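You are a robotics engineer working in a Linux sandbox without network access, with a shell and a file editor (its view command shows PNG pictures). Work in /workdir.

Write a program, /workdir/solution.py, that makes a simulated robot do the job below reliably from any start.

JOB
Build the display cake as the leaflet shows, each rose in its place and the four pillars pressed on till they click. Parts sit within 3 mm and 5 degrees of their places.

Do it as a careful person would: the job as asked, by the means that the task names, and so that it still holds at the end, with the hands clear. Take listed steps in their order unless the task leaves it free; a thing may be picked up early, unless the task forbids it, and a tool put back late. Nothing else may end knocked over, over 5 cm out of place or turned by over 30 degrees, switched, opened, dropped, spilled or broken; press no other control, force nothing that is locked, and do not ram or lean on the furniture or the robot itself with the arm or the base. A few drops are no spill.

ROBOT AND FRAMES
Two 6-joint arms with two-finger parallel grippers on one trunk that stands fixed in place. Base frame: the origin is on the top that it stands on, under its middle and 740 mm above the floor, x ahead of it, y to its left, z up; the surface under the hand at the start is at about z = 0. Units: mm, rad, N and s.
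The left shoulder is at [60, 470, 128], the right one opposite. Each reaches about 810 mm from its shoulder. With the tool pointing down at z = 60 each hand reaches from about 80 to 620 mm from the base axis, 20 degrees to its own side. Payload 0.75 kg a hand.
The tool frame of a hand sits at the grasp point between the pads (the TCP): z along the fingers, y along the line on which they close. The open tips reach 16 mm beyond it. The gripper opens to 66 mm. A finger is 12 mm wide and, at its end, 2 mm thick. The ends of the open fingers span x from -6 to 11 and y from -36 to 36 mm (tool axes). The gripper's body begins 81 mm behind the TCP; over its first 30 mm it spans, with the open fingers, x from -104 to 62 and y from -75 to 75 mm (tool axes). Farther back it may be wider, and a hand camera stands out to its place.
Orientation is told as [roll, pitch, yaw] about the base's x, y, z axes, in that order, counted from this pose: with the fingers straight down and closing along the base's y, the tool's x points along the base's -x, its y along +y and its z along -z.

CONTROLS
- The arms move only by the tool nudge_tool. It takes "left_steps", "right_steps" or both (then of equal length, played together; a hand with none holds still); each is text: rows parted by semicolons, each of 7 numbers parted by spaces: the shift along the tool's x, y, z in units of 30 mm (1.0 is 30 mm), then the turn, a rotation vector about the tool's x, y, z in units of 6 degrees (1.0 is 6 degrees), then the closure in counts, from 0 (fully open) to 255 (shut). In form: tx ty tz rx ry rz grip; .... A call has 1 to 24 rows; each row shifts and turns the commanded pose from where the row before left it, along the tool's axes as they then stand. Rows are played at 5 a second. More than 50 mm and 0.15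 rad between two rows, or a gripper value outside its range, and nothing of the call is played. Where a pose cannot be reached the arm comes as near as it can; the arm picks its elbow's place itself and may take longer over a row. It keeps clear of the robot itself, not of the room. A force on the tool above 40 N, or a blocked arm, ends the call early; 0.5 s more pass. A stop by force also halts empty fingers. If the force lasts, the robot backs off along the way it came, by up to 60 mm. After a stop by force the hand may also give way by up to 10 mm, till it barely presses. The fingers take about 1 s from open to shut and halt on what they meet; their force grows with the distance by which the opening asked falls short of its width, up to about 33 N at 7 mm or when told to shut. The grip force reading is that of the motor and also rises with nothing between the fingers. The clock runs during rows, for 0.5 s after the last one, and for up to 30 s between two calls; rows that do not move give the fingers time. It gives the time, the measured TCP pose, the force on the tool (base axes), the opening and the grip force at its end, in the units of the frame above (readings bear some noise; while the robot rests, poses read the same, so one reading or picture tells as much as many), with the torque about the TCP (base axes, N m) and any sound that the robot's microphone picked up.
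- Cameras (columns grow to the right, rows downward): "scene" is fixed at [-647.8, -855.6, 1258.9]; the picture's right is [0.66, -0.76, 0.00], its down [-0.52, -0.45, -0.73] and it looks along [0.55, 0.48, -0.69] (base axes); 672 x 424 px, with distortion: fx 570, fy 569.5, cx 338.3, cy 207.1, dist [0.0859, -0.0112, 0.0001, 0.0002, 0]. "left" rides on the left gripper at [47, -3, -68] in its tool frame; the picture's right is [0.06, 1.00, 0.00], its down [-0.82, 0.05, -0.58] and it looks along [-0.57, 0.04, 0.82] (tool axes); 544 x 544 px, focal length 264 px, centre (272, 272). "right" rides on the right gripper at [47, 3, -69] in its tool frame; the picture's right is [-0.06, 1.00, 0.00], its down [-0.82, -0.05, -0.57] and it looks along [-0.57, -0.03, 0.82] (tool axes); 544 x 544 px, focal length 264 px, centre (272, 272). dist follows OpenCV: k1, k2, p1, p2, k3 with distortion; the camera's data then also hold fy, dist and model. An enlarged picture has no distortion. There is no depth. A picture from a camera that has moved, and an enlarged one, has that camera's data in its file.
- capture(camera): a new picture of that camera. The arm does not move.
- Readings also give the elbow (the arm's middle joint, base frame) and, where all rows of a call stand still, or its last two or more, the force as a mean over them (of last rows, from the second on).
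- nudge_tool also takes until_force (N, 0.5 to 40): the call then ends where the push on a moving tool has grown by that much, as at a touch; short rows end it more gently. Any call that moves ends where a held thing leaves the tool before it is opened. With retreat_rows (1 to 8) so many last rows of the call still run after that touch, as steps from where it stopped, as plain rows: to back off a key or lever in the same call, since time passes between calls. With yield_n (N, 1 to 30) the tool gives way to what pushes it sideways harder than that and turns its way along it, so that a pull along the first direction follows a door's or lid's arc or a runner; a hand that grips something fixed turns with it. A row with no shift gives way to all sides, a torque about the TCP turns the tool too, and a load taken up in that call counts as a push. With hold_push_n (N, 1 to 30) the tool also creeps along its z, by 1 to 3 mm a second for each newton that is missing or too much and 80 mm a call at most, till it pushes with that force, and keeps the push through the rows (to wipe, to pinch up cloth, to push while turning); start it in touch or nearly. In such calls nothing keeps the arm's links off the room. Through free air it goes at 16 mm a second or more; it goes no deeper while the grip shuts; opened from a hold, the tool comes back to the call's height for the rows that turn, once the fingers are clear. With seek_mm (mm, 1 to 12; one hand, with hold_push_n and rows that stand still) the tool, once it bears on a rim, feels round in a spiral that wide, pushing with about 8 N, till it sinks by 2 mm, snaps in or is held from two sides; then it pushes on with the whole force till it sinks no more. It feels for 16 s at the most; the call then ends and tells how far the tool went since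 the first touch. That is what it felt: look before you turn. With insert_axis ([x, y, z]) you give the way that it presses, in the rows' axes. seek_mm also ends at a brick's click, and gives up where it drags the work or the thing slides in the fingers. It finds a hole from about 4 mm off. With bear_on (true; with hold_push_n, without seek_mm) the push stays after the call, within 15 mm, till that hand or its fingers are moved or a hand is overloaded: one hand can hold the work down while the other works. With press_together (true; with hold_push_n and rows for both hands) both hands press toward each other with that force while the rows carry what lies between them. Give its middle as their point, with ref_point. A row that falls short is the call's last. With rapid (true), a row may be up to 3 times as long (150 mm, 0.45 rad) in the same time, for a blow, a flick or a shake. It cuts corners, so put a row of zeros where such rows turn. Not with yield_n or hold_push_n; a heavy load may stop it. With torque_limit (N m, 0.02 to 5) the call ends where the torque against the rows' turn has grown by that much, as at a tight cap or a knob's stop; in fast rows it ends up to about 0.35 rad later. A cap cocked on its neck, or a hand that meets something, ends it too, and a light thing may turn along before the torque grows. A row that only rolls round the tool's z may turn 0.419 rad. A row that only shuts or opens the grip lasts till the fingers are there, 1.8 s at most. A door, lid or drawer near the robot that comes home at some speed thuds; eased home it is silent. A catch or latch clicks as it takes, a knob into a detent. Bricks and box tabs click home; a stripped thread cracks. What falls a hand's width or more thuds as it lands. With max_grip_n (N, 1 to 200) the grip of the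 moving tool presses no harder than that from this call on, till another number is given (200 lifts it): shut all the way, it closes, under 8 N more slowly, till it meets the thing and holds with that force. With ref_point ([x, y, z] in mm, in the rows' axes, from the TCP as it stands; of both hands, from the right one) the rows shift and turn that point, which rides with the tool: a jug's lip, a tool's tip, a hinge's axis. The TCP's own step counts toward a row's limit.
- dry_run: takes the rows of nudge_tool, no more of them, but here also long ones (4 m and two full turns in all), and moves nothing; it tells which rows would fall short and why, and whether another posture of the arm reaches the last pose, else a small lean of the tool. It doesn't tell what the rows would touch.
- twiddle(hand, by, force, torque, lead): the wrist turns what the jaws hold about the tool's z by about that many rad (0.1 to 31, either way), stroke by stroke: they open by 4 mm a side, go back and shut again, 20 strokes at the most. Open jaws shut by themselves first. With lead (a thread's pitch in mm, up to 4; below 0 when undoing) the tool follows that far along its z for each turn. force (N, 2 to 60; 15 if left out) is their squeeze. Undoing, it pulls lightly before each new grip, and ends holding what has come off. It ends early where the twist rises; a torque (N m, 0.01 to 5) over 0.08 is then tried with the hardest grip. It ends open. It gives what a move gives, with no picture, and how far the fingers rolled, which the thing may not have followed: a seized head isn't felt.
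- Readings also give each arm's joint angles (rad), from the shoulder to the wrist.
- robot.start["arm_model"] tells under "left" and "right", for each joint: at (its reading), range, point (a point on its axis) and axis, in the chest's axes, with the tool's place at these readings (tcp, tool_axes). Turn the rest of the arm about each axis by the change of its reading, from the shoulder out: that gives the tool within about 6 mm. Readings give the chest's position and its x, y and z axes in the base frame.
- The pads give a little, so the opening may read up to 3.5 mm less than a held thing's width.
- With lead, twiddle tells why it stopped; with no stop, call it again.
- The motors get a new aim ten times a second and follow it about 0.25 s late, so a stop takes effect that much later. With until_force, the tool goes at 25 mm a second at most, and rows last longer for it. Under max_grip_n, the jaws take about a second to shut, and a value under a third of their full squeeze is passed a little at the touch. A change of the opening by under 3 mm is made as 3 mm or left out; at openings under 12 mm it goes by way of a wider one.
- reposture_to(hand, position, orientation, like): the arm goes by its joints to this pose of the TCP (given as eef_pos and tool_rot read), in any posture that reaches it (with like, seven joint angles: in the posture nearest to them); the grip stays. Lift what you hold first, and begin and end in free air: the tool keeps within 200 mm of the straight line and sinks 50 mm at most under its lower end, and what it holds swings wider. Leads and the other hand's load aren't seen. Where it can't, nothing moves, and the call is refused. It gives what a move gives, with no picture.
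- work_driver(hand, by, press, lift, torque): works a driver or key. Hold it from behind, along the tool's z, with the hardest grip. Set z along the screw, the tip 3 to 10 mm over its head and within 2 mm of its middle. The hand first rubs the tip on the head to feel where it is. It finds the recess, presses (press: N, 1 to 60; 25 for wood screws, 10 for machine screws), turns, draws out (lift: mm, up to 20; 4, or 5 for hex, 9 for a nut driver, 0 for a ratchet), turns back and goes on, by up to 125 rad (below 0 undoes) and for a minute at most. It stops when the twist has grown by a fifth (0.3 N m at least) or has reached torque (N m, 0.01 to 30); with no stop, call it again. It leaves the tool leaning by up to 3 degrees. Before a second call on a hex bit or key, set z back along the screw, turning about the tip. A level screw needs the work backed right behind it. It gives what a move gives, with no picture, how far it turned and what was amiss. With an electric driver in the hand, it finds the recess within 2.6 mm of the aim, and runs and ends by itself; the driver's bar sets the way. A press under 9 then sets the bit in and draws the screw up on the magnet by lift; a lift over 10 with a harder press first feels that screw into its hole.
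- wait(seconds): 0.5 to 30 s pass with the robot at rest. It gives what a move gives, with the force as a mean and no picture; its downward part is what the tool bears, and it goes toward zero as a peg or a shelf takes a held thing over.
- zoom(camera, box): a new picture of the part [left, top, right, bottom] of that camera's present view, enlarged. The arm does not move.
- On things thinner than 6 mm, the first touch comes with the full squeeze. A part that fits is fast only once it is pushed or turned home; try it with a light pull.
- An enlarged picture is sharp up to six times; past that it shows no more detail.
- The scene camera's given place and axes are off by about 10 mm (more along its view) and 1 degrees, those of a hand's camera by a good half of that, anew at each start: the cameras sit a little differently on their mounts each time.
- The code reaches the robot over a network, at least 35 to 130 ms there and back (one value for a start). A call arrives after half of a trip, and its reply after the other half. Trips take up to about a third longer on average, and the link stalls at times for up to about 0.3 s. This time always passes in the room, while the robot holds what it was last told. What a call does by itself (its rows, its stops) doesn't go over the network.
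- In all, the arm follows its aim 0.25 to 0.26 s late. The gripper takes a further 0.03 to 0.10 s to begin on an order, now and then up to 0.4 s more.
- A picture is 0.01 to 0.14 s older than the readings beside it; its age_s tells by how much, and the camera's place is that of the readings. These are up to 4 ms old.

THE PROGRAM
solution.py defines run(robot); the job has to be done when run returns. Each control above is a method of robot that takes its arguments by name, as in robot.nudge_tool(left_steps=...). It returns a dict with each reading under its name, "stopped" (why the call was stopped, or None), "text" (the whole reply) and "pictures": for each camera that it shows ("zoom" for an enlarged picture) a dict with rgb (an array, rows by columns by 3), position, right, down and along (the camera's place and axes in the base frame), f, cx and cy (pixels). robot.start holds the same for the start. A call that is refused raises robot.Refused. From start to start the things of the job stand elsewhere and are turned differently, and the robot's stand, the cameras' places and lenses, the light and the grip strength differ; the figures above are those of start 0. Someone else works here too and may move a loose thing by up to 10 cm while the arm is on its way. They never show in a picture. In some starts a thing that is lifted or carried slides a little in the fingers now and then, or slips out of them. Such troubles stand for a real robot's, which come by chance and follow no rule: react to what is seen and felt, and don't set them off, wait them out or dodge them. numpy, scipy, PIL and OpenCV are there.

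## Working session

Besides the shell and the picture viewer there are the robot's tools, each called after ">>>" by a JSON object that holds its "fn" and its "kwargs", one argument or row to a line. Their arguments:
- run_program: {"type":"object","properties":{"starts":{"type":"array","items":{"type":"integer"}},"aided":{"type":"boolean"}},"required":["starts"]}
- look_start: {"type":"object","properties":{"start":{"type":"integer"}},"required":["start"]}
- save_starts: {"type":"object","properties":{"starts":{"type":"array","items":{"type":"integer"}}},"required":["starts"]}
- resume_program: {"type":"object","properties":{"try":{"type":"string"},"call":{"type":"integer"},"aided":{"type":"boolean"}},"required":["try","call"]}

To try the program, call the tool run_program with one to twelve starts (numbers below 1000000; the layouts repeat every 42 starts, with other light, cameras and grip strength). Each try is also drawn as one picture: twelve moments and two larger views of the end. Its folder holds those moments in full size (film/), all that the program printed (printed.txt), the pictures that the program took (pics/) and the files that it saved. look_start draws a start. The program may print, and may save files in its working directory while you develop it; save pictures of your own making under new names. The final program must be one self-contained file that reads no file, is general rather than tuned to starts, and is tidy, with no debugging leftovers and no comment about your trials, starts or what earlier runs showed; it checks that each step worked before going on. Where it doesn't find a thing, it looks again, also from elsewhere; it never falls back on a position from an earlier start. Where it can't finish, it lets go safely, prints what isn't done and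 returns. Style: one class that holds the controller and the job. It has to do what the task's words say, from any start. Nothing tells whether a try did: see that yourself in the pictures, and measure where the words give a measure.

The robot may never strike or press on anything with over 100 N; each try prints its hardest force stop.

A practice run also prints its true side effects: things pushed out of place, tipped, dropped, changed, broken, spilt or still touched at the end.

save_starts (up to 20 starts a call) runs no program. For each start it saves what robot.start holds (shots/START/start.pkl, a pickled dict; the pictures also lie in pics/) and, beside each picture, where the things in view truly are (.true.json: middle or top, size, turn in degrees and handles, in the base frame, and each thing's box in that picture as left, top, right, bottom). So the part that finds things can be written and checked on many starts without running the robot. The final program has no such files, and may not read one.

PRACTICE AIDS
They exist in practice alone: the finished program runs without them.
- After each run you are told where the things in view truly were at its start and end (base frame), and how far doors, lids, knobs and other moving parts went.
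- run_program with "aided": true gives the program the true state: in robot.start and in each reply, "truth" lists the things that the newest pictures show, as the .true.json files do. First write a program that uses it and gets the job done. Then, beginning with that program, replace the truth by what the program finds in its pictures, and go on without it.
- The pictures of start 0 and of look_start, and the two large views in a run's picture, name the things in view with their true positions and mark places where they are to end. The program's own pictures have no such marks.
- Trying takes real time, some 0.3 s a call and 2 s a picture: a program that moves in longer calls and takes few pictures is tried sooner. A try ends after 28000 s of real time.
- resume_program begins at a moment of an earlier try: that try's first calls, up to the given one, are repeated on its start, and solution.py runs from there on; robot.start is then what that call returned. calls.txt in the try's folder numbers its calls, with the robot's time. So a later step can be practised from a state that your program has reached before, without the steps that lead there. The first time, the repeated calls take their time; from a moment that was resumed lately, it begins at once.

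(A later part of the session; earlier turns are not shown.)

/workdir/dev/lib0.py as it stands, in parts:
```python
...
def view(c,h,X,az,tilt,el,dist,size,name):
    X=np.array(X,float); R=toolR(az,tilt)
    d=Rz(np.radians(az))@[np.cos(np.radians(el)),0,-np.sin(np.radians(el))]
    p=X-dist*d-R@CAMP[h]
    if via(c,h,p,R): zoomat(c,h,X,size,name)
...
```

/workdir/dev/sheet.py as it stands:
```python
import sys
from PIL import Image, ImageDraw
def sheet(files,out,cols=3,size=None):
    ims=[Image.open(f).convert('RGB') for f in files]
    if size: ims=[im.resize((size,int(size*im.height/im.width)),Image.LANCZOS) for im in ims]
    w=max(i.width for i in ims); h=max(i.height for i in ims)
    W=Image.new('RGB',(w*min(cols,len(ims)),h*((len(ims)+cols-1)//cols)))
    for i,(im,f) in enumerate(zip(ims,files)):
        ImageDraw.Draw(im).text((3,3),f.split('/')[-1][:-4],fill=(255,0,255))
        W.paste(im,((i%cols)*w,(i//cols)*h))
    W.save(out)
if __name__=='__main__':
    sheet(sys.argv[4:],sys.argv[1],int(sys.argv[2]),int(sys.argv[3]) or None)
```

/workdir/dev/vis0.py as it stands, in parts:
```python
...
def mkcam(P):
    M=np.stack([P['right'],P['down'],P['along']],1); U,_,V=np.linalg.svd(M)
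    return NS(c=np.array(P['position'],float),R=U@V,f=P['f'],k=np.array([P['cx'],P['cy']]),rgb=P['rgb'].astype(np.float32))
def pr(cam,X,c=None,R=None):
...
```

View /workdir/v/a.png

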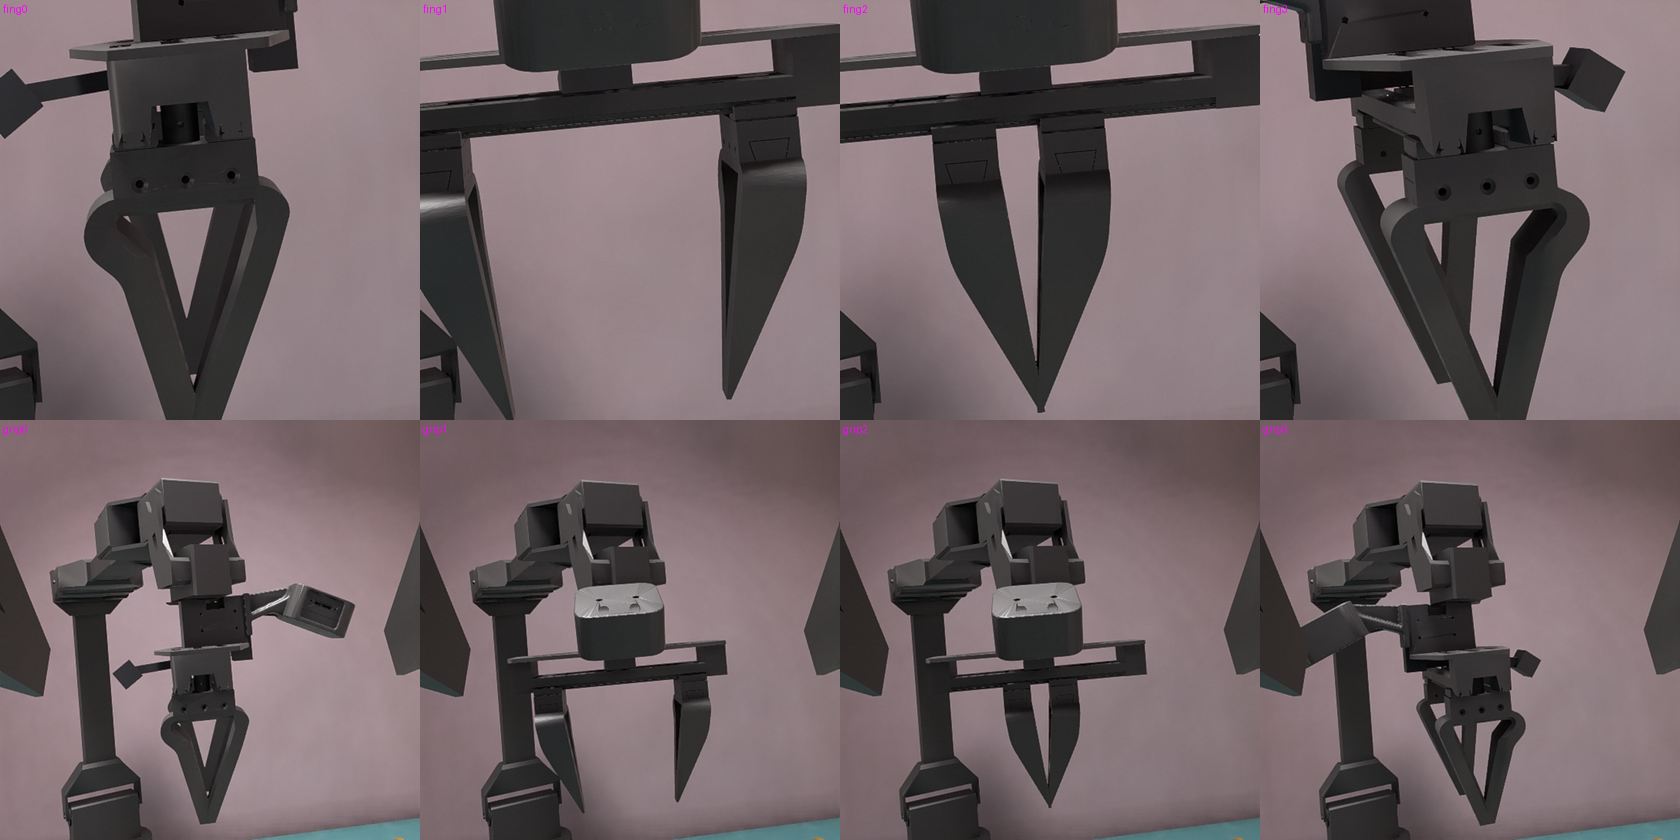

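```bash
mkdir -p /workdir/src; cd /workdir/src; cat > a_geometry.py <<'E'
"""Builds the display cake with two arms, guided by the two hand cameras.

The arms are first calibrated on the bottom tier. Every part is then found by
fitting its outline to pictures, picked up, measured again in the hand, put in
its place and checked there. Lengths are in mm and poses are 4x4 matrices.
"""
import itertools
from types import SimpleNamespace as Record

import cv2
import numpy as np
from scipy import ndimage
from scipy.optimize import least_squares
from scipy.spatial.transform import Rotation

# ------------------------------------------------------------------ geometry

X, Y, Z = 0, 1, 2
DEG = np.pi / 180
DOWN = np.diag([-1.0, 1.0, -1.0, 1.0])


def turn(axis, angle):
    """Pose(s) turned about a coordinate axis."""
    angle = np.asarray(angle, float)
    pose = np.tile(np.eye(4), angle.shape + (1, 1))
    i, j = (axis + 1) % 3, (axis + 2) % 3
    pose[..., i, i] = pose[..., j, j] = np.cos(angle)
    pose[..., j, i] = np.sin(angle)
    pose[..., i, j] = -np.sin(angle)
    return pose


def shift(x=0.0, y=0.0, z=0.0):
    """Pose(s) shifted along the coordinate axes."""
    offset = np.stack(np.broadcast_arrays(x, y, z), -1)
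    pose = np.tile(np.eye(4), offset.shape[:-1] + (1, 1))
    pose[..., :3, 3] = offset
    return pose


def twist(step):
    """Pose from a shift and a rotation vector."""
    pose = np.eye(4)
    pose[:3, :3] = cv2.Rodrigues(np.array(step[3:6], float))[0]
    pose[:3, 3] = step[:3]
    return pose


def untwist(pose):
    """Shift and rotation vector of pose(s)."""
    rotation = Rotation.from_matrix(pose[..., :3, :3]).as_rotvec()
    return np.concatenate([pose[..., :3, 3], rotation], -1)


def inverse(pose):
    return np.linalg.inv(pose)


def carry(pose, points):
    """Points (n, 3) given in the frame(s) of pose, in the outer frame."""
    return np.asarray(points, float) @ np.swapaxes(pose[..., :3, :3], -1, -2) + pose[..., None, :3, 3]


def length(vectors):
    return np.linalg.norm(vectors, axis=-1)


def unit(vectors):
    return vectors / (length(vectors)[..., None] + 1e-12)


def grid(*axes):
    """All combinations of the given values, as one flat array for each axis."""
    return [a.ravel() for a in np.meshgrid(*axes, indexing="ij")]


def between(first, last, count):
    """Poses on the straight way from first to last, without first."""
    step = untwist(inverse(first) @ last)
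    return np.array([first @ twist(step * t) for t in np.arange(1, count + 1) / count])


# ---------------------------------------------------------------------- arms

HANDS = ("left", "right")
OTHER = {"left": "right", "right": "left"}
SIDE = {"left": -1.0, "right": 1.0}
SHOULDER = {"left": np.array([60, 470, 127.9]), "right": np.array([60, -470, 127.9])}
ELBOW, FOREARM, HAND_LENGTH = (59.55, 0.0, 300.0), 300.0, 199.7
JOINT_LOW = np.array([-1.2, -1.5, 0.55, -2.9, 0.18, -2.95])
JOINT_HIGH = np.array([1.31, 1.15, 2.8, 2.9, 2.1, 2.95])
JOINT_FRICTION = np.array([3.0, 9.0, 7.0, 2.0, 3.5, 2.0]) * 1e-3
FULL_OPENING = 66.0


def arm_links(hand, joints):
    """Poses of the upper arm, the forearm and the tool for joint angles (..., 6)."""
    side, q = SIDE[hand], np.moveaxis(joints, -1, 0)
    upper = shift(*SHOULDER[hand]) @ turn(Z, side * q[0]) @ turn(Y, q[1])
    fore = upper @ shift(*ELBOW) @ turn(Y, q[2])
    wrist = fore @ shift(z=FOREARM) @ turn(Z, side * q[3]) @ turn(Y, q[4]) @ turn(Z, side * q[5])
    return upper, fore, wrist @ shift(z=HAND_LENGTH)


def arm_joints(hand, tool):
    """Joint angles, elbow up, for tool pose(s); an arm that falls short is stretched."""
    side, upper, kink = SIDE[hand], np.hypot(ELBOW[0], ELBOW[2]), np.arctan2(ELBOW[0], ELBOW[2])
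    wrist = tool[..., :3, 3] - HAND_LENGTH * tool[..., :3, Z] - SHOULDER[hand]
    swing = np.arctan2(wrist[..., Y], wrist[..., X])
    bend = np.arccos(np.clip((length(wrist) ** 2 - upper ** 2 - FOREARM ** 2) / (2 * upper * FOREARM), -1, 1))
    lean = (np.arctan2(length(wrist[..., :2]), wrist[..., Z])
            - np.arctan2(FOREARM * np.sin(bend), upper + FOREARM * np.cos(bend)))
    m = turn(Y, -lean - bend) @ turn(Z, -swing) @ tool
    return np.stack([side * swing, lean - kink, bend + kink, side * np.arctan2(m[..., 1, 2], m[..., 0, 2]),
                     np.arccos(np.clip(m[..., 2, 2], -1, 1)), side * np.arctan2(m[..., 2, 1], -m[..., 2, 0])], -1)


def finger_balls(opening):
    """Balls (x, y, z, radius) that fill the two fingers, in the tool frame."""
    depth, across, side = grid([1.5, 6, 11, 17, 24, 32, 42, 53, 65, 77, 88], (-1, 1), (-1, 1))
    radius = np.clip(1 + 0.14 * depth, 1.5, 10)
    half_width = np.minimum(6 + 0.316 * depth, 30)
    return np.stack([across * (half_width - radius), side * (opening / 2 + 0.09 * depth + radius),
                     16 - depth, radius], 1)


HAND_BALLS = np.array([(x, y, -96, 18) for x in (-10, 10) for y in (-60, -30, 0, 30, 60)]
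                      + [(x, y, z, 15) for x, z in ((-96, -111), (-78, -119)) for y in (-10, 10)]
                      + [(47, 0, -68, 14), (-50, 0, -128, 18), (0, 0, -130, 34), (0, 0, -165, 34),
                         (0, 0, -200, 42)], float)
UPPER_BALLS = np.array([(0, 0, z, 32) for z in (100, 150, 200, 250)] + [(15, 0, 300, 38), (60, 0, 300, 38)], float)
FORE_BALLS = np.array([(0, 0, z, 34) for z in (60, 110, 160, 210, 260)], float)

E
cat > b_shapes.py <<'E'
# -------------------------------------------------------------------- shapes
# A shape is a list of convex pieces of one colour each. Its frame has the
# origin under its middle and z up, as the thing stands in the finished cake.


def piece(colour, points, is_round=False, slack=0.0):
    """A convex piece; slack is how far (mm) the real outline strays from it."""
    points = np.asarray(points, float)
    low, high = points.min(0), points.max(0)
    return Record(colour=colour, points=points, middle=(low + high) / 2, half=(high - low) / 2,
                  is_round=is_round, slack=slack)


def lathe(colour, profile, at=(0.0, 0.0), slack=0.0):
    """A round piece from its profile of (radius, height) pairs."""
    angle = np.arange(64) * 2 * np.pi / 64
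    rings = [np.stack([at[0] + r * np.cos(angle), at[1] + r * np.sin(angle), z + 0 * angle], 1) for r, z in profile]
    return piece(colour, np.vstack(rings), True, slack)


def box(colour, xs, ys, zs):
    return piece(colour, list(itertools.product(xs, ys, zs)))


def rose_shape(colour, width, height):
    """A rose: stem, calyx and head, the last two scaled to its size."""
    def scaled(profile):
        return [(r * width, STEM + z * (height - STEM)) for r, z in profile]
    return [lathe("white", [(2.0, 0), (4.0, 3.0), (4.0, STEM)]),
            lathe("green", scaled([(0.30, 0), (0.44, 0.12), (0.38, 0.18)]), slack=0.15),
            lathe(colour, scaled([(0.37, 0.18), (0.50, 0.66), (0.44, 0.84), (0.2, 1.0)]), slack=1.2)]


def heart_half(side):
    outline = [(0, 21), (6, 28.5), (18.5, 41), (21.6, 46), (22.4, 51), (21, 56.5), (17, 60.5), (11.5, 62),
               (6, 60.5), (2, 57), (0, 52)]
    return piece("gold", [(x, side * y, z) for y, z in outline for x in (-6, 6)], slack=0.4)


STEM = 16.0
TIER_TOP, PLATE_TOP, PLATE_RADIUS = 82.0, 86.0, 67.6
PILLAR_HEIGHT, PIN, UPPER_PLATE, TOP_TIER, PLUG = 75.0, 10.0, 4.0, 48.0, 10.0
PEGS = [(x, y) for x in (35.0, -35.0) for y in (35.0, -35.0)]
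SOCKETS = [(-86.8 * np.cos(a * DEG), 86.8 * np.sin(a * DEG)) for a in (38, 0, -38)]
SMALL_ROSES = ("pink rose", "yellow rose", "white rose")

SHAPES = {
    "bottom tier": [lathe("board", [(123.7, 0), (123.7, 12)], slack=0.4),
                    lathe("pearl", [(112, 12), (112, 20)], slack=9),
                    lathe("brown", [(105.7, 20), (105.7, 79), (104.8, 81.1), (102.7, TIER_TOP)]),
                    lathe("white", [(PLATE_RADIUS, TIER_TOP), (PLATE_RADIUS, 85.4), (67, PLATE_TOP)]),
                    lathe("hole", [(4.3, PLATE_TOP + 0.01)])]
    + [lathe("white", [(7.5, TIER_TOP + 0.3)], at) for at in SOCKETS]
    + [lathe("white", [(4, PLATE_TOP), (4, 96), (2.5, 98)], at) for at in PEGS],
    "red rose": rose_shape("red", 37, 43),
    "pink rose": rose_shape("pink", 28, 36),
    "yellow rose": rose_shape("yellow", 28, 36),
    "white rose": rose_shape("white", 28, 36),
    "pillar": [lathe("white", [(12, 0), (12, 5), (7.8, 15)]),
               lathe("white", [(7.8, 15), (7.2, 64)], slack=0.15),
               lathe("white", [(7.2, 64), (10.5, 70), (10.5, PILLAR_HEIGHT)])],
    "upper plate": [lathe("white", [(65.8, PIN), (65.8, PIN + UPPER_PLATE)], slack=0.8),
                    lathe("white", [(13, PIN + UPPER_PLATE), (13, 32), (11, 34)])]
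    + [lathe("white", [(2.5, 0), (4, 2), (4, PIN)], at) for at in PEGS],
    "top tier": [lathe("pearl", [(47.5, 0), (49.6, 3.5), (47, 7)], slack=0.6),
                 lathe("brown", [(46, 7), (46, 16)]),
                 lathe("gold", [(46.3, 16), (46.3, 29)]),
                 lathe("brown", [(46, 29), (46, 45), (45.1, 47.1), (43, TOP_TIER)]),
                 lathe("hole", [(14, TOP_TIER + 0.01)], slack=0.5)],
    "topper": [lathe("gold", [(12, 0), (13, 1), (13, PLUG)]),
               lathe("gold", [(19, PLUG), (19, 14)]),
               lathe("gold", [(5, 14), (3, 24)]), heart_half(1), heart_half(-1)],
    "block": [box("wood", (-28, 28), (-120, 120), (0, 24))],
}

E
cat > c_vision.py <<'E'
# -------------------------------------------------------------------- vision
# A view is a picture (rgb) with the camera's pose (x right, y down, z along),
# its focal length f and its principal point (centre).

# Colour: hue, hue tolerance, least and most saturation, least and most value.
COLOURS = {
    "table": (185, 35, 0.22, 1.0, 8, 255),
    "white": (0, 180, 0.0, 0.22, 55, 255),
    "pearl": (35, 180, 0.0, 0.35, 55, 255),
    "brown": (8, 24, 0.22, 0.66, 14, 170),
    "red": (354, 16, 0.62, 1.0, 14, 255),
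    "pink": (335, 22, 0.22, 0.68, 35, 255),
    "yellow": (52, 22, 0.5, 1.0, 20, 255),
    "gold": (52, 32, 0.3, 1.0, 20, 255),
    "board": (65, 45, 0.25, 1.0, 14, 255),
    "wood": (33, 18, 0.25, 0.68, 40, 255),
    "green": (115, 42, 0.3, 1.0, 10, 200),
    "hole": (0, 180, 0.0, 1.0, 0, 75),
}


def hsv(rgb):
    return cv2.cvtColor(np.ascontiguousarray(rgb, np.float32), cv2.COLOR_RGB2HSV)


def has_colour(image, colour):
    """Which pixels of an HSV image have the named colour."""
    hue, tolerance, pale, strong, dark, bright = COLOURS[colour]
    h, s, v = np.moveaxis(image, -1, 0)
    return ((abs((h - hue + 180) % 360 - 180) <= tolerance) & (s >= pale) & (s <= strong)
            & (v >= dark) & (v <= bright + (bright == 255) * 99))


def project(view, points):
    """Pixels and depths of points."""
    local = (points - view.pose[:3, 3]) @ view.pose[:3, :3]
    depth = np.maximum(local[..., Z], 2.0)
    return view.centre + view.f * local[..., :2] / depth[..., None], depth


def on_level(view, pixels, height):
    """Where the rays of pixels meet a level plane; rays that miss it end far away."""
    pixels = np.asarray(pixels, float)
    rays = np.concatenate([(pixels - view.centre) / view.f, np.ones_like(pixels[..., :1])], -1) @ view.pose[:3, :3].T
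    return view.pose[:3, 3] + rays * (height - view.pose[Z, 3]) / np.minimum(rays[..., Z:], -1e-3)


def sample(image, pixels):
    """Image values at pixels (rows, columns, 2)."""
    pixels = (pixels - 0.5).astype(np.float32)
    return cv2.remap(image, pixels[..., 0], pixels[..., 1], cv2.INTER_LINEAR, borderMode=cv2.BORDER_REPLICATE)


def lookup(image, pixels):
    rows, columns = image.shape[:2]
    return image[np.clip(pixels[..., 1], 0, rows - 1).astype(int), np.clip(pixels[..., 0], 0, columns - 1).astype(int)]


def draw(view, shape, pose):
    """Index of the piece seen at each pixel (-1: none), and each piece's outline points."""
    labels = np.zeros(view.rgb.shape[:2], np.uint8)
    eye = (inverse(pose) @ view.pose)[Z, 3]
    outlines = [None] * len(shape)
    for index in sorted(range(len(shape)), key=lambda i: -abs(shape[i].middle[Z] - eye) + shape[i].half[Z] * 0.99):
        pixels, depth = project(view, carry(pose, shape[index].points))
        pixels = np.clip(pixels, -3e4, 3e4)
        hull = cv2.convexHull(pixels.astype(np.float32), returnPoints=False)[:, 0]
        outlines[index] = shape[index].points[hull]
        if depth.max() > 2:
            cv2.fillConvexPoly(labels, np.round((pixels[hull] - 0.5) * 16).astype(np.int32), index + 1, shift=4)
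    return labels.astype(int) - 1, outlines


def outline_points(view, shape, pose):
    """Points of a shape's visible outline, with outward picture normals and piece indices."""
    labels, outlines = draw(view, shape, pose)
    colours = np.array([p.colour for p in shape] + ["none"])
    found = []
    for index, corners in enumerate(outlines):
        corners = np.vstack([corners, corners[:1]])
        pixels = project(view, carry(pose, corners))[0]
        way = np.r_[0, np.cumsum(length(np.diff(pixels, axis=0)) + 1e-6)]
        count = int(np.clip(way[-1] / 5, 16, 110))
        at = np.interp((np.arange(count) + 0.5) / count * way[-1], way, np.arange(len(way)))
        side, part = at.astype(int), (at % 1)[:, None]
        points = corners[side] * (1 - part) + corners[side + 1] * part
        spots = project(view, carry(pose, points))[0]
        normals = unit(pixels[side + 1] - pixels[side])[:, ::-1] * (1, -1)
        normals *= np.sign(np.sum(normals * (spots - pixels.mean(0)), 1))[:, None]
        outside = lookup(labels, spots + 2.5 * normals)
        keep = ((lookup(labels, spots - 1.5 * normals) == index) & (colours[outside] != colours[index])
                & (spots.min(1) > 4) & (spots.max(1) < len(labels) - 4) & ~lookup(view.hidden, spots))
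        found.append((points[keep], normals[keep], np.full(keep.sum(), index)))
    return [np.concatenate(column) for column in zip(*found)]


def find_edges(view, shape, pose, reach):
    """Looks for the picture's edges within reach (mm) of a shape's outline."""
    points, normals, pieces = outline_points(view, shape, pose)
    spots, depth = project(view, carry(pose, points))
    slack = np.array([p.slack for p in shape])[pieces]
    edges = Record(view=view, points=points, normals=normals, pieces=pieces, slack=slack, spots=spots,
                   size=depth / view.f, found=np.zeros(len(points), bool))
    if not len(points):
        return edges
    steps, side = np.arange(-20, 21), 4
    step = np.maximum((reach + slack) / edges.size / 14, 0.5)
    line = spots[:, None] + (steps * step[:, None])[..., None] * normals[:, None]
    along = (normals[:, ::-1] * (1, -1) * step[:, None])[:, None]
    profile = sum(sample(view.rgb, line + k * along) for k in (-1.5, 0, 1.5)) / 3
    tones, inside = hsv(profile), np.zeros(profile.shape[:2], bool)
    for index in set(pieces):
        inside[pieces == index] = has_colour(tones[pieces == index], shape[index].colour)
    soft = np.log(profile + 25)
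    change = soft[:, side + 1:1 - side] - soft[:, side - 1:-side - 1]
    contrast = length(change - 0.7 * change.mean(-1, keepdims=True))
    score = (np.minimum(contrast, 0.15 + 0.2 * contrast) * inside[:, :-2 * side]
             * np.where(inside[:, 2 * side:], 0.35, 1) * np.exp(-0.5 * (steps[side:-side] / 14) ** 2))
    best, rows = score.argmax(1), np.arange(len(points))
    window = profile[rows[:, None], best[:, None] + np.arange(2 * side + 1)] ** GAMMA
    span = window[:, :1] - window[:, -1:]
    share = np.clip(np.sum((window - window[:, -1:]) * span, -1) / (np.sum(span ** 2, -1) + 1e-9), 0, 1)
    edges.spots = spots + ((steps[best] + share.sum(1) - 0.5) * step)[:, None] * normals
    edges.found = (score[rows, best] > 0.015) & ~lookup(view.hidden, edges.spots)
    return edges


GAMMA = 1.0


def edge_gaps(edges, pose):
    """Distances (mm) between a shape's outline and the edges found for it."""
    spots = project(edges.view, carry(pose, edges.points))[0]
    return np.sum((spots - edges.spots) * edges.normals, 1) * edges.size


def fit_pose(views, shape, pose, spread, reaches=(4, 2, 1, 0.6)):
    """Fits a shape's pose to views.

    spread tells how far the pose may be off: along and about the base's axes.
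    Returns the pose and the share of its outline that lies on edges.
    """
    middle = shift(*carry(pose, [np.mean([p.middle for p in shape], 0)])[0])
    centred, spread, step = inverse(middle) @ pose, np.asarray(spread, float), np.zeros(6)

    def moved(x):
        return middle @ twist(x * spread) @ centred

    def residuals(x):
        return np.concatenate([(edge_gaps(e, moved(x)) / n)[e.found] for e, n in zip(edges, noise)])

    for reach in reaches:
        edges = [find_edges(view, shape, moved(step), reach) for view in views]
        noise = [0.2 * reach + 0.3 * e.size + e.slack for e in edges]
        for _ in range(5):
            gaps = residuals(step)
            slopes = np.stack([residuals(step + d) - gaps for d in np.eye(6) * 1e-3], 1) * 1e3
            weighted = slopes.T * (0.3 / (1 + gaps ** 2))
            step = step - np.linalg.solve(weighted @ slopes + np.eye(6), weighted @ gaps + step)
    total = sum(len(e.points) for e in edges)
    return moved(step), np.sum(abs(residuals(step)) < 2) / max(total, 20)

E
cat > /workdir/dev/off.py <<'E'
import sys,pickle,glob,json
exec(''.join(open('/workdir/src/'+f).read() for f in ('a_geometry.py','b_shapes.py','c_vision.py')))
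np.set_printoptions(precision=2,suppress=True,linewidth=200)
from PIL import Image
def mkview(P):
    M=np.stack([P['right'],P['down'],P['along']],1); U,_,V=np.linalg.svd(M); T=np.eye(4); T[:3,:3]=U@V; T[:3,3]=P['position']
    return Record(pose=T,f=P['f'],centre=np.array([P['cx'],P['cy']]),rgb=P['rgb'].astype(np.float32),hidden=np.zeros(P['rgb'].shape[:2],bool))
def overlay(view,items,reach=1,k=1,flip=True):
    im=cv2.resize(np.clip(view.rgb,0,255).astype(np.uint8),None,fx=k,fy=k,interpolation=cv2.INTER_CUBIC)
    hid=cv2.resize(view.hidden.astype(np.uint8),None,fx=k,fy=k)>0
    im[hid&~ndimage.binary_erosion(hid)]=(80,80,255)
    for shape,pose in items:
        e=find_edges(view,shape,pose,reach); u=project(view,carry(pose,e.points))[0]; g=edge_gaps(e,pose)
        for p,f,gg,n in zip(u,e.found,g,0.2*reach+0.3*e.size+e.slack):
            cv2.circle(im,tuple(int(v) for v in (p*k-.5)*16),16,(0,255,0) if f and abs(gg)<2*n else (255,0,255) if f else (255,255,0),-1,cv2.LINE_AA,4)
    return im[::-1,::-1] if flip else im
def sheet(ims,out,cols=3):
    h=max(i.shape[0] for i in ims); w=max(i.shape[1] for i in ims); W=np.zeros((h*((len(ims)+cols-1)//cols),w*min(cols,len(ims)),3),np.uint8)
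    for i,im in enumerate(ims): W[i//cols*h:i//cols*h+im.shape[0],i%cols*w:i%cols*w+im.shape[1]]=im
    Image.fromarray(W).save(out)
E
cd /workdir/dev; cat > t6.py <<'E'
from off import *
import vis0,time
G,cams=pickle.load(open('/workdir/v/cams.pkl','rb')); print(G)
s=67.6/G['rp']; ims=[]
for c in cams[::8]:
    v=mkview(c.d['pic']); v.pose[:3,:3]=c.R; v.pose[:3,3]=(c.c-[0,0,G['zp']])*s+[0,0,86]
    t=time.time(); P,q=fit_pose([v],SHAPES['bottom tier'],np.eye(4),[9,9,9,.1,.1,.1]); print(untwist(P)*[1,1,1,57,57,57],q,time.time()-t)
    ims.append(overlay(v,[(SHAPES['bottom tier'],P)]))
sheet(ims,'/workdir/v/a.png')
E
python t6.py
```

```text
{'rp': np.float64(68.32996001629743), 'zp': np.float64(88.87397519514201), 'zt': np.float64(88.07057371405391), 'fp': np.float64(0.5283184251507326), 'rt': np.float64(106.83119412713813), 'ft': np.float64(11.589200172320016), 'zb': np.float64(15.690897117182182), 'fb': 1, 'rs': np.float64(87.69765431075531), 'as': np.float64(38.021598091587414), 'zs': np.float64(85.14259102502122), 'rr': np.float64(7.546222618617842), 'rh': np.float64(4.37358625170109)}Traceback (most recent call last):
  File "/workdir/dev/t6.py", line 6, in <module>
    v=mkview(c.d['pic']); v.pose[:3,:3]=c.R; v.pose[:3,3]=(c.c-[0,0,G['zp']])*s+[0,0,86]
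  File "/workdir/dev/off.py", line 7, in mkview
    return Record(pose=T,f=P['f'],centre=np.array([P['cx'],P['cy']]),rgb=P['rgb'].astype(np.float32),hidden=np.zeros(P['rgb'].shape[:2],bool))
                                                                         ~^^^^^^^
KeyError: 'rgb'
```

View /workdir/v/a.png

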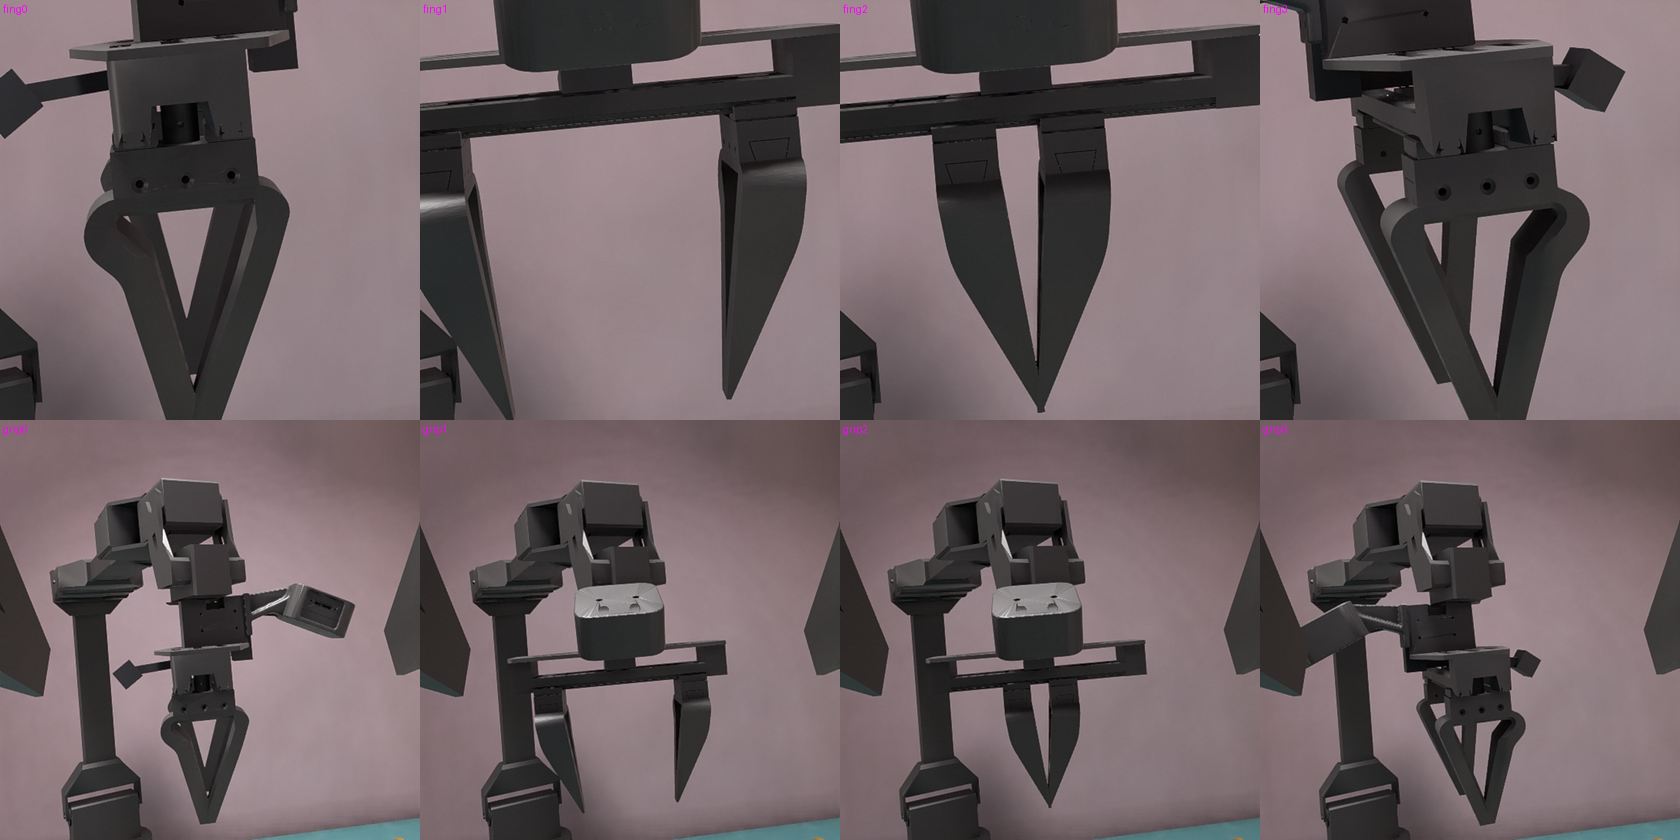

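```bash
cd /workdir/dev; cat t1.py | head -40; cat > t6.py <<'E'
from off import *
import vis0,time
G,cams=pickle.load(open('/workdir/v/cams.pkl','rb'))
D={st:pickle.load(open(f'/workdir/runs/008_start{st}/cal.pkl','rb')) for st in (0,2)}
s=67.6/G['rp']; ims=[]
for c in cams[::15]:
    d=[d for d in D[c.start] if d['rep']['clock']==c.d['rep']['clock']][0]
    v=mkview(d['pic']); v.pose[:3,:3]=c.R; v.pose[:3,3]=(c.c-[0,0,G['zp']])*s+[0,0,86]
    t=time.time(); P,q=fit_pose([v],SHAPES['bottom tier'],np.eye(4),[9,9,9,.1,.1,.1]); print(untwist(P)*[1,1,1,57,57,57],q,time.time()-t)
    ims.append(overlay(v,[(SHAPES['bottom tier'],P)]))
sheet(ims,'/workdir/v/a.png')
E
python t6.py
```

```text
from vis0 import *
G=dict(G0); cams=[]
for k in (0,2):
    for d in pickle.load(open(f'/workdir/runs/008_start{k}/cal.pkl','rb')):
        cam=mkcam(d['pic']); cam.d=d; cam.start=k
        try: n=coarse(cam,G); q=refine(cam,G)
        except Exception as e: print('fail',e); continue
        cam.n=n; cam.q=q
        if n==3: cams.append(cam)
print(len(cams),np.median([c.q[0] for c in cams]))
keys=['rp','zp','zt','rt','ft','zb','rs','as','zs','rr','rh','fp']
for it in range(6):
    H=np.zeros((len(keys),)*2); g=np.zeros(len(keys))
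    for cam in cams:
        x=np.zeros(7); x[6]=cam.b; r=resid(cam,x,G,cam.M); J=[]
        for i in range(7):
            y=x.copy(); y[i]+=1e-4; J.append((resid(cam,y,G,cam.M)-r)/1e-4)
        for k in keys:
            G2=dict(G); G2[k]+=1e-4; J.append((resid(cam,x,G2,cam.M)-r)/1e-4)
        J=np.array(J).T; w=1/(1+(r/.4)**2); A=J.T@(J*w[:,None]); b=J.T@(w*r)
        K=A[7:,:7]@np.linalg.inv(A[:7,:7]); H+=A[7:,7:]-K@A[:7,7:]; g+=b[7:]-K@b[:7]
    dx=-np.linalg.solve(H+np.eye(len(keys))*.3,g)
    for k,v in zip(keys,dx): G[k]+=v
    qs=[refine(c,G,(4,2)) for c in cams]
    print({k:round(float(v),2) for k,v in G.items()},np.median([q[0] for q in qs]))
print(np.array([q[0] for q in qs])); print(np.array([c.b for c in cams]))
for c in cams: del c.rgb; c.d['pic'].pop('rgb')
pickle.dump((G,cams),open('/workdir/v/cams.pkl','wb'))
[ 0.32  1.7   0.35  1.33 -0.21 -0.12] 0.7579365079365079 0.02724599838256836
[-0.98 -0.17 -1.01 -0.01  0.59 -0.06] 0.6593406593406593 0.02236032485961914
[-0.25 -0.66  0.39 -0.58 -0.04  0.39] 0.5808823529411765 0.0217130184173584
[-1.65 -2.04  0.79  0.2   0.14  0.17] 0.6814516129032258 0.02228093147277832
[ 0.39 -0.1  -2.35 -0.13 -0.49  0.35] 0.5845070422535211 0.02183818817138672
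```

View /workdir/v/a.png

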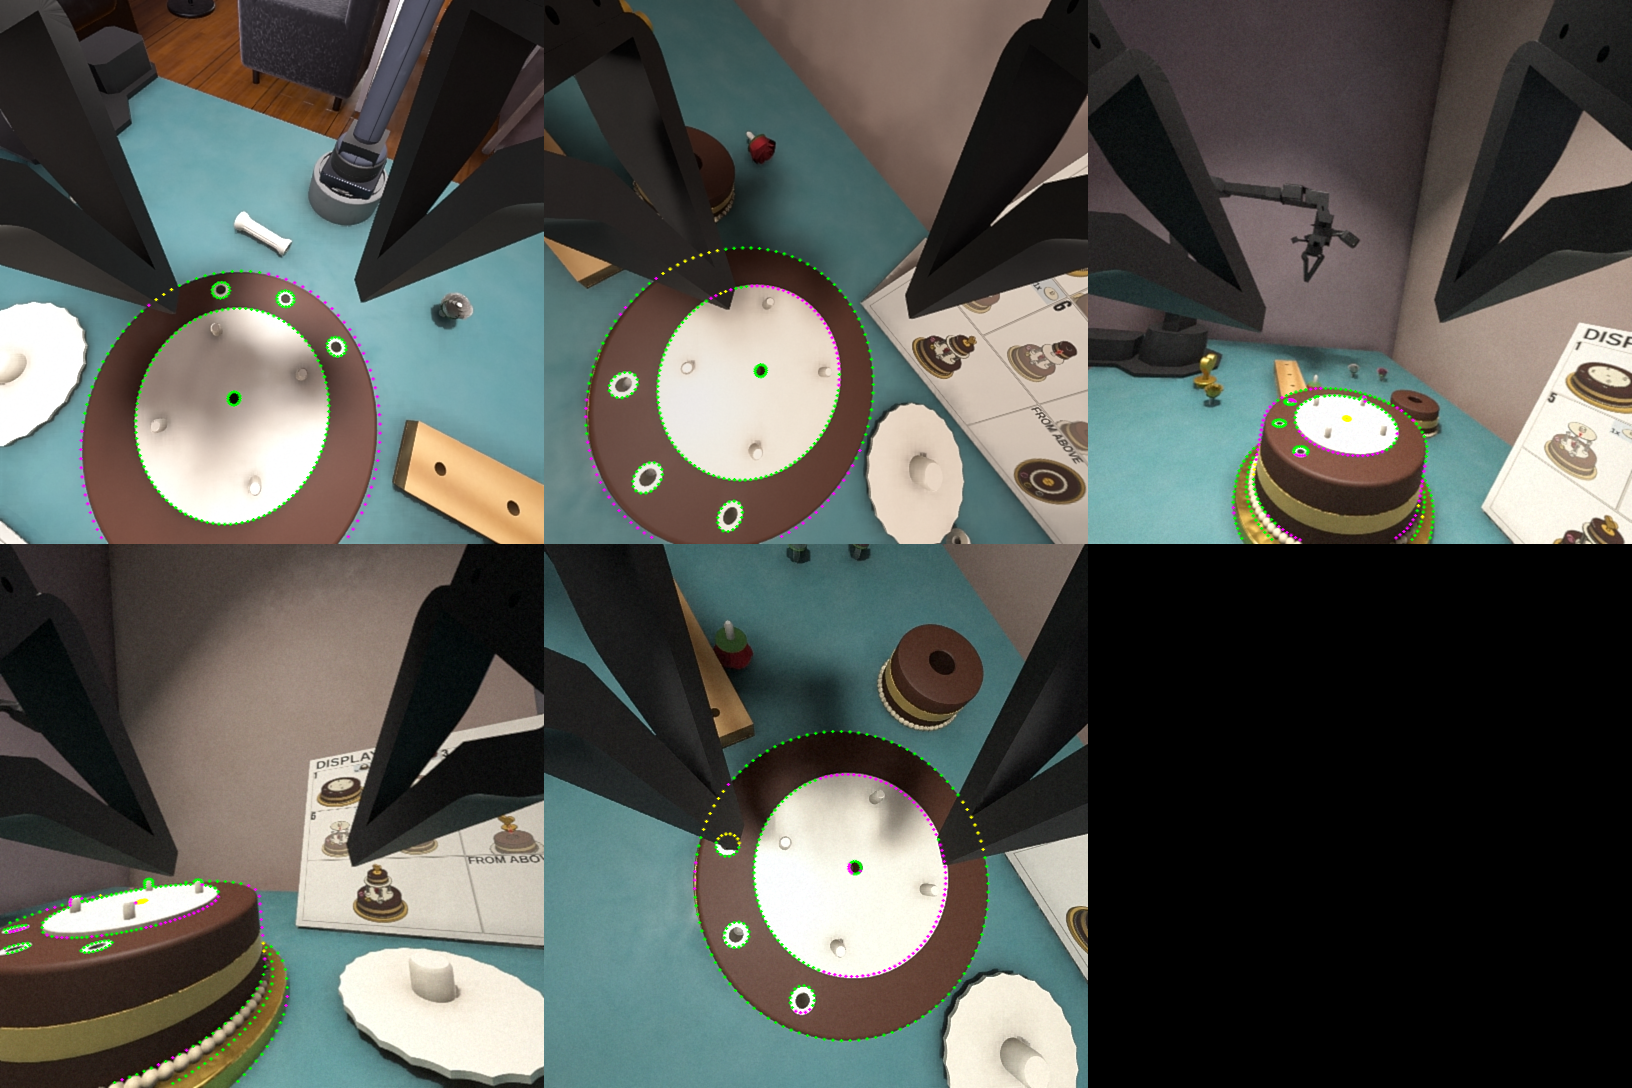

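```bash
cd /workdir/dev; cat >> off.py <<'E'
def sup_gaps(e,shape,pose):
    g=np.zeros(len(e.points))
    for i in set(e.pieces):
        m=e.pieces==i; u=project(e.view,carry(pose,shape[i].points))[0]
        g[m]=((e.normals[m]@u.T).max(1)-np.sum(e.spots[m]*e.normals[m],1))*e.size[m]
    return g
def fit_shape(groups,build,par,spread,reaches=(2,1.5,1,1,.6,.6),fixed=(),sig=3,verbose=True,bias=True):
    """groups: list of [views,pose]; optimises par (dict) and poses"""
    keys=[k for k in par if k not in fixed]; p0=dict(par); spread=np.array(spread,float); org=[g[1] for g in groups]; st=[np.zeros(6) for g in groups]
    def P(i,x):
        m=shift(*org[i][:3,3]); return m@twist(x*spread)@inverse(m)@org[i]
    for reach in reaches:
        sh=build(par); shs=[build({**par,k:par[k]+1e-2}) for k in keys]
        H=np.eye(len(keys))/sig**2; g=np.array([par[k]-p0[k] for k in keys])/sig**2; back=[]; meds=[]; bs=[]
        for i,(views,_) in enumerate(groups):
            E=[find_edges(v,sh,P(i,st[i]),reach) for v in views]; N=[.2*reach+.3*e.size+e.slack for e in E]
            res=lambda s,x:np.concatenate([(sup_gaps(e,s,P(i,x))/n)[e.found] for e,n in zip(E,N)])
            r=res(sh,st[i]); wb=np.concatenate([(e.size*np.array([{'white':1,'hole':-1}.get(sh[k].colour,0) for k in e.pieces])/n)[e.found] for e,n in zip(E,N)])*(1 if bias else 0)
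            J=np.stack([(res(sh,st[i]+d)-r)/1e-4 for d in np.eye(6)*1e-4]+[wb]+[(res(s,st[i])-r)/1e-2 for s in shs],1)
            w=1/(1+r**2); A=J.T@(J*w[:,None]); b=J.T@(w*r); A[:7,:7]+=np.eye(7); b[:6]+=st[i]
            Ai=np.linalg.inv(A[:7,:7]); H+=A[7:,7:]-A[7:,:7]@Ai@A[:7,7:]; g+=b[7:]-A[7:,:7]@Ai@b[:7]; back.append((Ai,A[:7,7:],b[:7]))
            meds.append(np.median(abs(np.concatenate([(sup_gaps(e,sh,P(i,st[i]))/e.size)[e.found] for e in E]))))
        dx=-np.linalg.solve(H,g)
        for k,v in zip(keys,dx): par[k]+=v
        for i,(Ai,B,b) in enumerate(back):
            d=-Ai@(b+B@dx); st[i]=st[i]+d[:6]; groups[i][1]=P(i,st[i]); bs.append(d[6])
    if verbose: print(' '.join('%s=%.2f(%.2f)'%(k,par[k],s) for k,s in zip(keys,np.sqrt(np.diag(np.linalg.inv(H))))),'| med px %.2f'%np.median(meds),'bias',np.percentile(bs,[10,50,90]))
    return par
E
cat > t6.py <<'E'
from off import *
import off,vis0,time
G,cams=pickle.load(open('/workdir/v/cams.pkl','rb'))
D={st:pickle.load(open(f'/workdir/runs/008_start{st}/cal.pkl','rb')) for st in (0,2)}
def build(p):
    socks=[(-p['rs']*np.cos(a*DEG),p['rs']*np.sin(a*DEG)) for a in (p['as'],0,-p['as'])]; f=p['f']
    return [lathe("board", [(125, 0), (125, p['zb'])], slack=0.3), lathe("pearl", [(113, 12), (113, 21)], slack=9),
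      lathe("brown", [(p['rt'], 20)]+[(p['rt']-f+f*np.cos(a),p['zt']-f+f*np.sin(a)) for a in np.linspace(0,np.pi/2,4)]),
      lathe("white", [(p['rp'],p['zt']),(p['rp'],p['zp']-p['c']),(p['rp']-p['c'],p['zp'])],(p['ox'],0)),lathe("hole",[(p['rh'],p['zp']+.01)],(p['hx'],0))]+[lathe('white',[(p['rr'],p['zs'])],a) for a in socks]+[lathe("white", [(4, 86), (4, 96), (2.5, 98)], at,slack=2) for at in PEGS]
for gam in (1,2.2):
    off.GAMMA=gam
    s=67.6/G['rp']; groups=[]
    for c in cams[::2]:
        d=[d for d in D[c.start] if d['rep']['clock']==c.d['rep']['clock']][0]
        v=mkview(d['pic']); v.pose[:3,:3]=c.R; v.pose[:3,3]=(c.c-[0,0,G['zp']])*s+[0,0,86]
        groups.append([[v],np.eye(4)])
    par=dict(zb=12,rt=105.7,f=4,zt=82,rp=67.6,zp=86,c=.6,rh=4.3,rs=86.8,rr=7.5,zs=82.6,ox=0,hx=0); par['as']=38
    fit_shape(groups,build,par,[20,20,20,.2,.2,.2],reaches=(4,3,3,2,2,1.5,1,1,1,1,1))
E
python t6.py
```

```text
zb=15.56(0.35) rt=105.94(0.05) f=5.59(0.28) zt=86.63(0.22) rp=67.30(0.12) zp=89.41(0.21) c=-1.14(0.11) rh=4.30(3.00) rs=86.80(3.00) rr=7.50(3.00) zs=82.60(3.00) ox=-0.04(0.04) hx=0.00(3.00) as=38.00(3.00) | med px 0.36 bias [0.13 0.29 0.47]
zb=16.30(0.33) rt=106.16(0.04) f=5.63(0.26) zt=87.03(0.19) rp=67.46(0.10) zp=89.62(0.19) c=-1.08(0.09) rh=4.30(3.00) rs=86.80(3.00) rr=7.50(3.00) zs=82.60(3.00) ox=-0.04(0.03) hx=0.00(3.00) as=38.00(3.00) | med px 0.20 bias [-0.03  0.12  0.25]
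```

```bash
cd /workdir/dev; python - <<'E'
s=open('t6.py').read()
s=s.replace("(p['rr'],p['zs'])","(p['rr'],p['zt']),(p['rr'],p['zt']+abs(p['zs']))").replace("zs=82.6","zs=.5").replace("p['c']","abs(p['c'])").replace("(1,2.2)","(2.2,3)")
s=s.replace("[(4, 86), (4, 96), (2.5, 98)]","[(4, p['zp']), (4, p['zp']+10), (2.5, p['zp']+12)]")
s+="    fit_shape(groups,build,par,[20,20,20,.2,.2,.2],reaches=(1,1,1,1,1))\nsheet([overlay(g[0][0],[(build(par),g[1])],k=2)[300:1088,100:1000] for g in (groups[15],groups[22])],'/workdir/v/a.png')"
open('t6.py','w').write(s)
E
python t6.py
```

```text
zb=16.60(0.32) rt=106.14(0.04) f=5.56(0.16) zt=87.58(0.17) rp=68.04(0.06) zp=90.03(0.19) c=-0.65(0.12) rh=4.73(0.07) rs=87.71(0.05) rr=7.42(0.06) zs=-0.41(0.13) ox=0.03(0.04) hx=0.23(0.06) as=38.10(0.02) | med px 0.48 bias [0.25 0.33 0.4 ]
zb=16.80(0.32) rt=106.15(0.04) f=5.55(0.16) zt=87.70(0.17) rp=68.05(0.06) zp=90.18(0.19) c=0.63(0.12) rh=4.73(0.07) rs=87.72(0.05) rr=7.42(0.06) zs=0.41(0.13) ox=0.02(0.04) hx=0.22(0.06) as=38.09(0.02) | med px 0.48 bias [0.25 0.33 0.4 ]
zb=17.10(0.33) rt=106.28(0.04) f=5.51(0.16) zt=87.92(0.17) rp=68.14(0.06) zp=90.32(0.19) c=-0.54(0.11) rh=4.76(0.07) rs=87.76(0.05) rr=7.43(0.05) zs=-0.39(0.12) ox=0.04(0.04) hx=0.25(0.06) as=38.10(0.02) | med px 0.40 bias [0.16 0.24 0.32]
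zb=17.37(0.33) rt=106.30(0.04) f=5.51(0.16) zt=88.07(0.17) rp=68.16(0.06) zp=90.47(0.19) c=0.52(0.11) rh=4.76(0.07) rs=87.78(0.05) rr=7.43(0.05) zs=0.39(0.12) ox=0.04(0.04) hx=0.25(0.06) as=38.10(0.02) | med px 0.40 bias [0.16 0.25 0.33]
```

```bash
cd /workdir; python - <<'E'
import pickle,json,numpy as np
np.set_printoptions(precision=6,suppress=True)
s=pickle.load(open('shots/3/start.pkl','rb')); p=s['pictures']['left']; print(p['position'],p['right'],p['along'],p['f'])
for k in range(20):
    try: T=json.load(open(f'shots/{k}/pics/000_scene.true.json'))['things']
    except: continue
    c=[t for t in T if t['name']=='bottom tier'][0]
    print(k,c['centre'][:2],c['yaw'],[(t['name'][:7],int(t['centre'][0]-c['centre'][0]),int(t['centre'][1]-c['centre'][1]),t['yaw']) for t in T if t['name'] in('flower block','display cake leaflet')],[(t['tilt'],t['centre'][2]) for t in T if 'rose' in t['name']])
E
cat runs/011_start2/printed.txt | tail -5; ls runs/005_start0; cd runs/005_start0; python ../../dev/sheet.py /workdir/v/a.png 3 544 $(ls leaf_*.png | head -3)
```

```text
[267.1 157.1 311.9] [-0.0543  0.9985  0.0129] [ 0.5644  0.0413 -0.8244] 264.4
0 [300.0, 0.0] -90.0 [('flower ', -30, 275, -90.0), ('display', 258, -250, -91.0)] [(90, 18.0), (0, 18.0), (0, 18.0), (0, 18.0)]
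1 [350.0, -50.0] -90.0 [('flower ', -30, 275, -90.0), ('display', 258, -237, -89.0)] [(90, 18.0), (0, 18.0), (0, 18.0), (0, 18.0)]
2 [350.0, 46.0] -91.0 [('flower ', -30, 279, -90.0), ('display', 278, -282, -89.0)] [(180, 22.0), (0, 18.0), (0, 18.0), (0, 18.0)]
3 [300.0, -50.0] -90.0 [('flower ', -30, 275, -90.0), ('display', 258, -223, -89.0)] [(180, 22.0), (0, 18.0), (0, 18.0), (0, 18.0)]
4 [318.0, -49.0] -90.0 [('flower ', -48, 274, -90.0), ('display', 249, -215, -91.0)] [(90, 18.0), (0, 18.0), (0, 18.0), (0, 18.0)]
5 [336.0, -66.0] -91.0 [('flower ', -16, 291, -90.0), ('display', 291, -236, -90.0)] [(90, 18.0), (0, 18.0), (0, 18.0), (0, 18.0)]
6 [250.0, -50.0] -90.0 [('flower ', -30, 275, -90.0), ('display', 265, -250, -90.0)] [(138, 23.0), (0, 18.0), (0, 18.0), (0, 18.0)]
7 [323.0, -1.0] -87.0 [('flower ', -3, 276, -90.0), ('display', 300, -274, -92.0)] [(90, 18.0), (0, 18.0), (0, 18.0), (0, 18.0)]
8 [300.0, -50.0] -90.0 [('flower ', -30, 275, -90.0), ('display', 275, -268, -92.0)] [(90, 18.0), (0, 18.0), (0, 18.0), (0, 18.0)]
9 [368.0, -62.0] -92.0 [('flower ', -40, 300, -86.0), ('display', 255, -200, -88.0)] [(90, 18.0), (0, 18.0), (0, 18.0), (0, 18.0)]
10 [350.0, -50.0] -90.0 [('flower ', -30, 275, -90.0), ('display', 276, -266, -90.0)] [(90, 18.0), (0, 18.0), (0, 18.0), (0, 18.0)]
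12 [350.0, 50.0] -90.0 [('flower ', -30, 275, -90.0), ('display', 269, -194, -92.0)] [(180, 22.0), (0, 18.0), (0, 18.0), (0, 18.0)]
13 [314.0, -62.0] -85.0 [('flower ', 6, 287, -90.0), ('display', 317, -228, -90.0)] [(90, 18.0), (0, 18.0), (0, 18.0), (0, 18.0)]
14 [350.0, -50.0] -90.0 [('flower ', -30, 275, -90.0), ('display', 281, -241, -91.0)] [(90, 18.0), (0, 18.0), (0, 18.0), (0, 18.0)]
15 [250.0, 50.0] -90.0 [('display', 266, -294, -91.0), ('flower ', -30, 275, -90.0)] [(90, 18.0), (0, 18.0), (0, 18.0), (0, 18.0)]
16 [350.0, -50.0] -90.0 [('flower ', -30, 275, -90.0), ('display', 264, -282, -89.0)] [(90, 18.0), (0, 18.0), (0, 18.0), (0, 18.0)]
17 [338.0, -53.0] -90.0 [('flower ', -18, 278, -90.0), ('display', 271, -304, -89.0)] [(90, 18.0), (0, 18.0), (0, 18.0), (0, 18.0)]
18 [350.0, -50.0] -90.0 [('flower ', -30, 275, -90.0), ('display', 270, -197, -89.0)] [(90, 18.0), (0, 18.0), (0, 18.0), (0, 18.0)]
19 [350.0, -50.0] -90.0 [('flower ', -30, 275, -90.0), ('display', 274, -240, -90.0)] [(90, 18.0), (0, 18.0), (0, 18.0), (0, 18.0)]
calls.txt
film
film.png
leaf_fin.pkl
leaf_fin.png
leaf_p1.pkl
leaf_p1.png
leaf_p2.pkl
leaf_p2.png
leaf_p3.pkl
leaf_p3.png
leaf_p4.pkl
leaf_p4.png
leaf_p5.pkl
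leaf_p5.png
leaf_p6.pkl
leaf_p6.png
leaf_p7.pkl
leaf_p7.png
leaf_top.pkl
leaf_top.png
pics
printed.txt
solution.py
```

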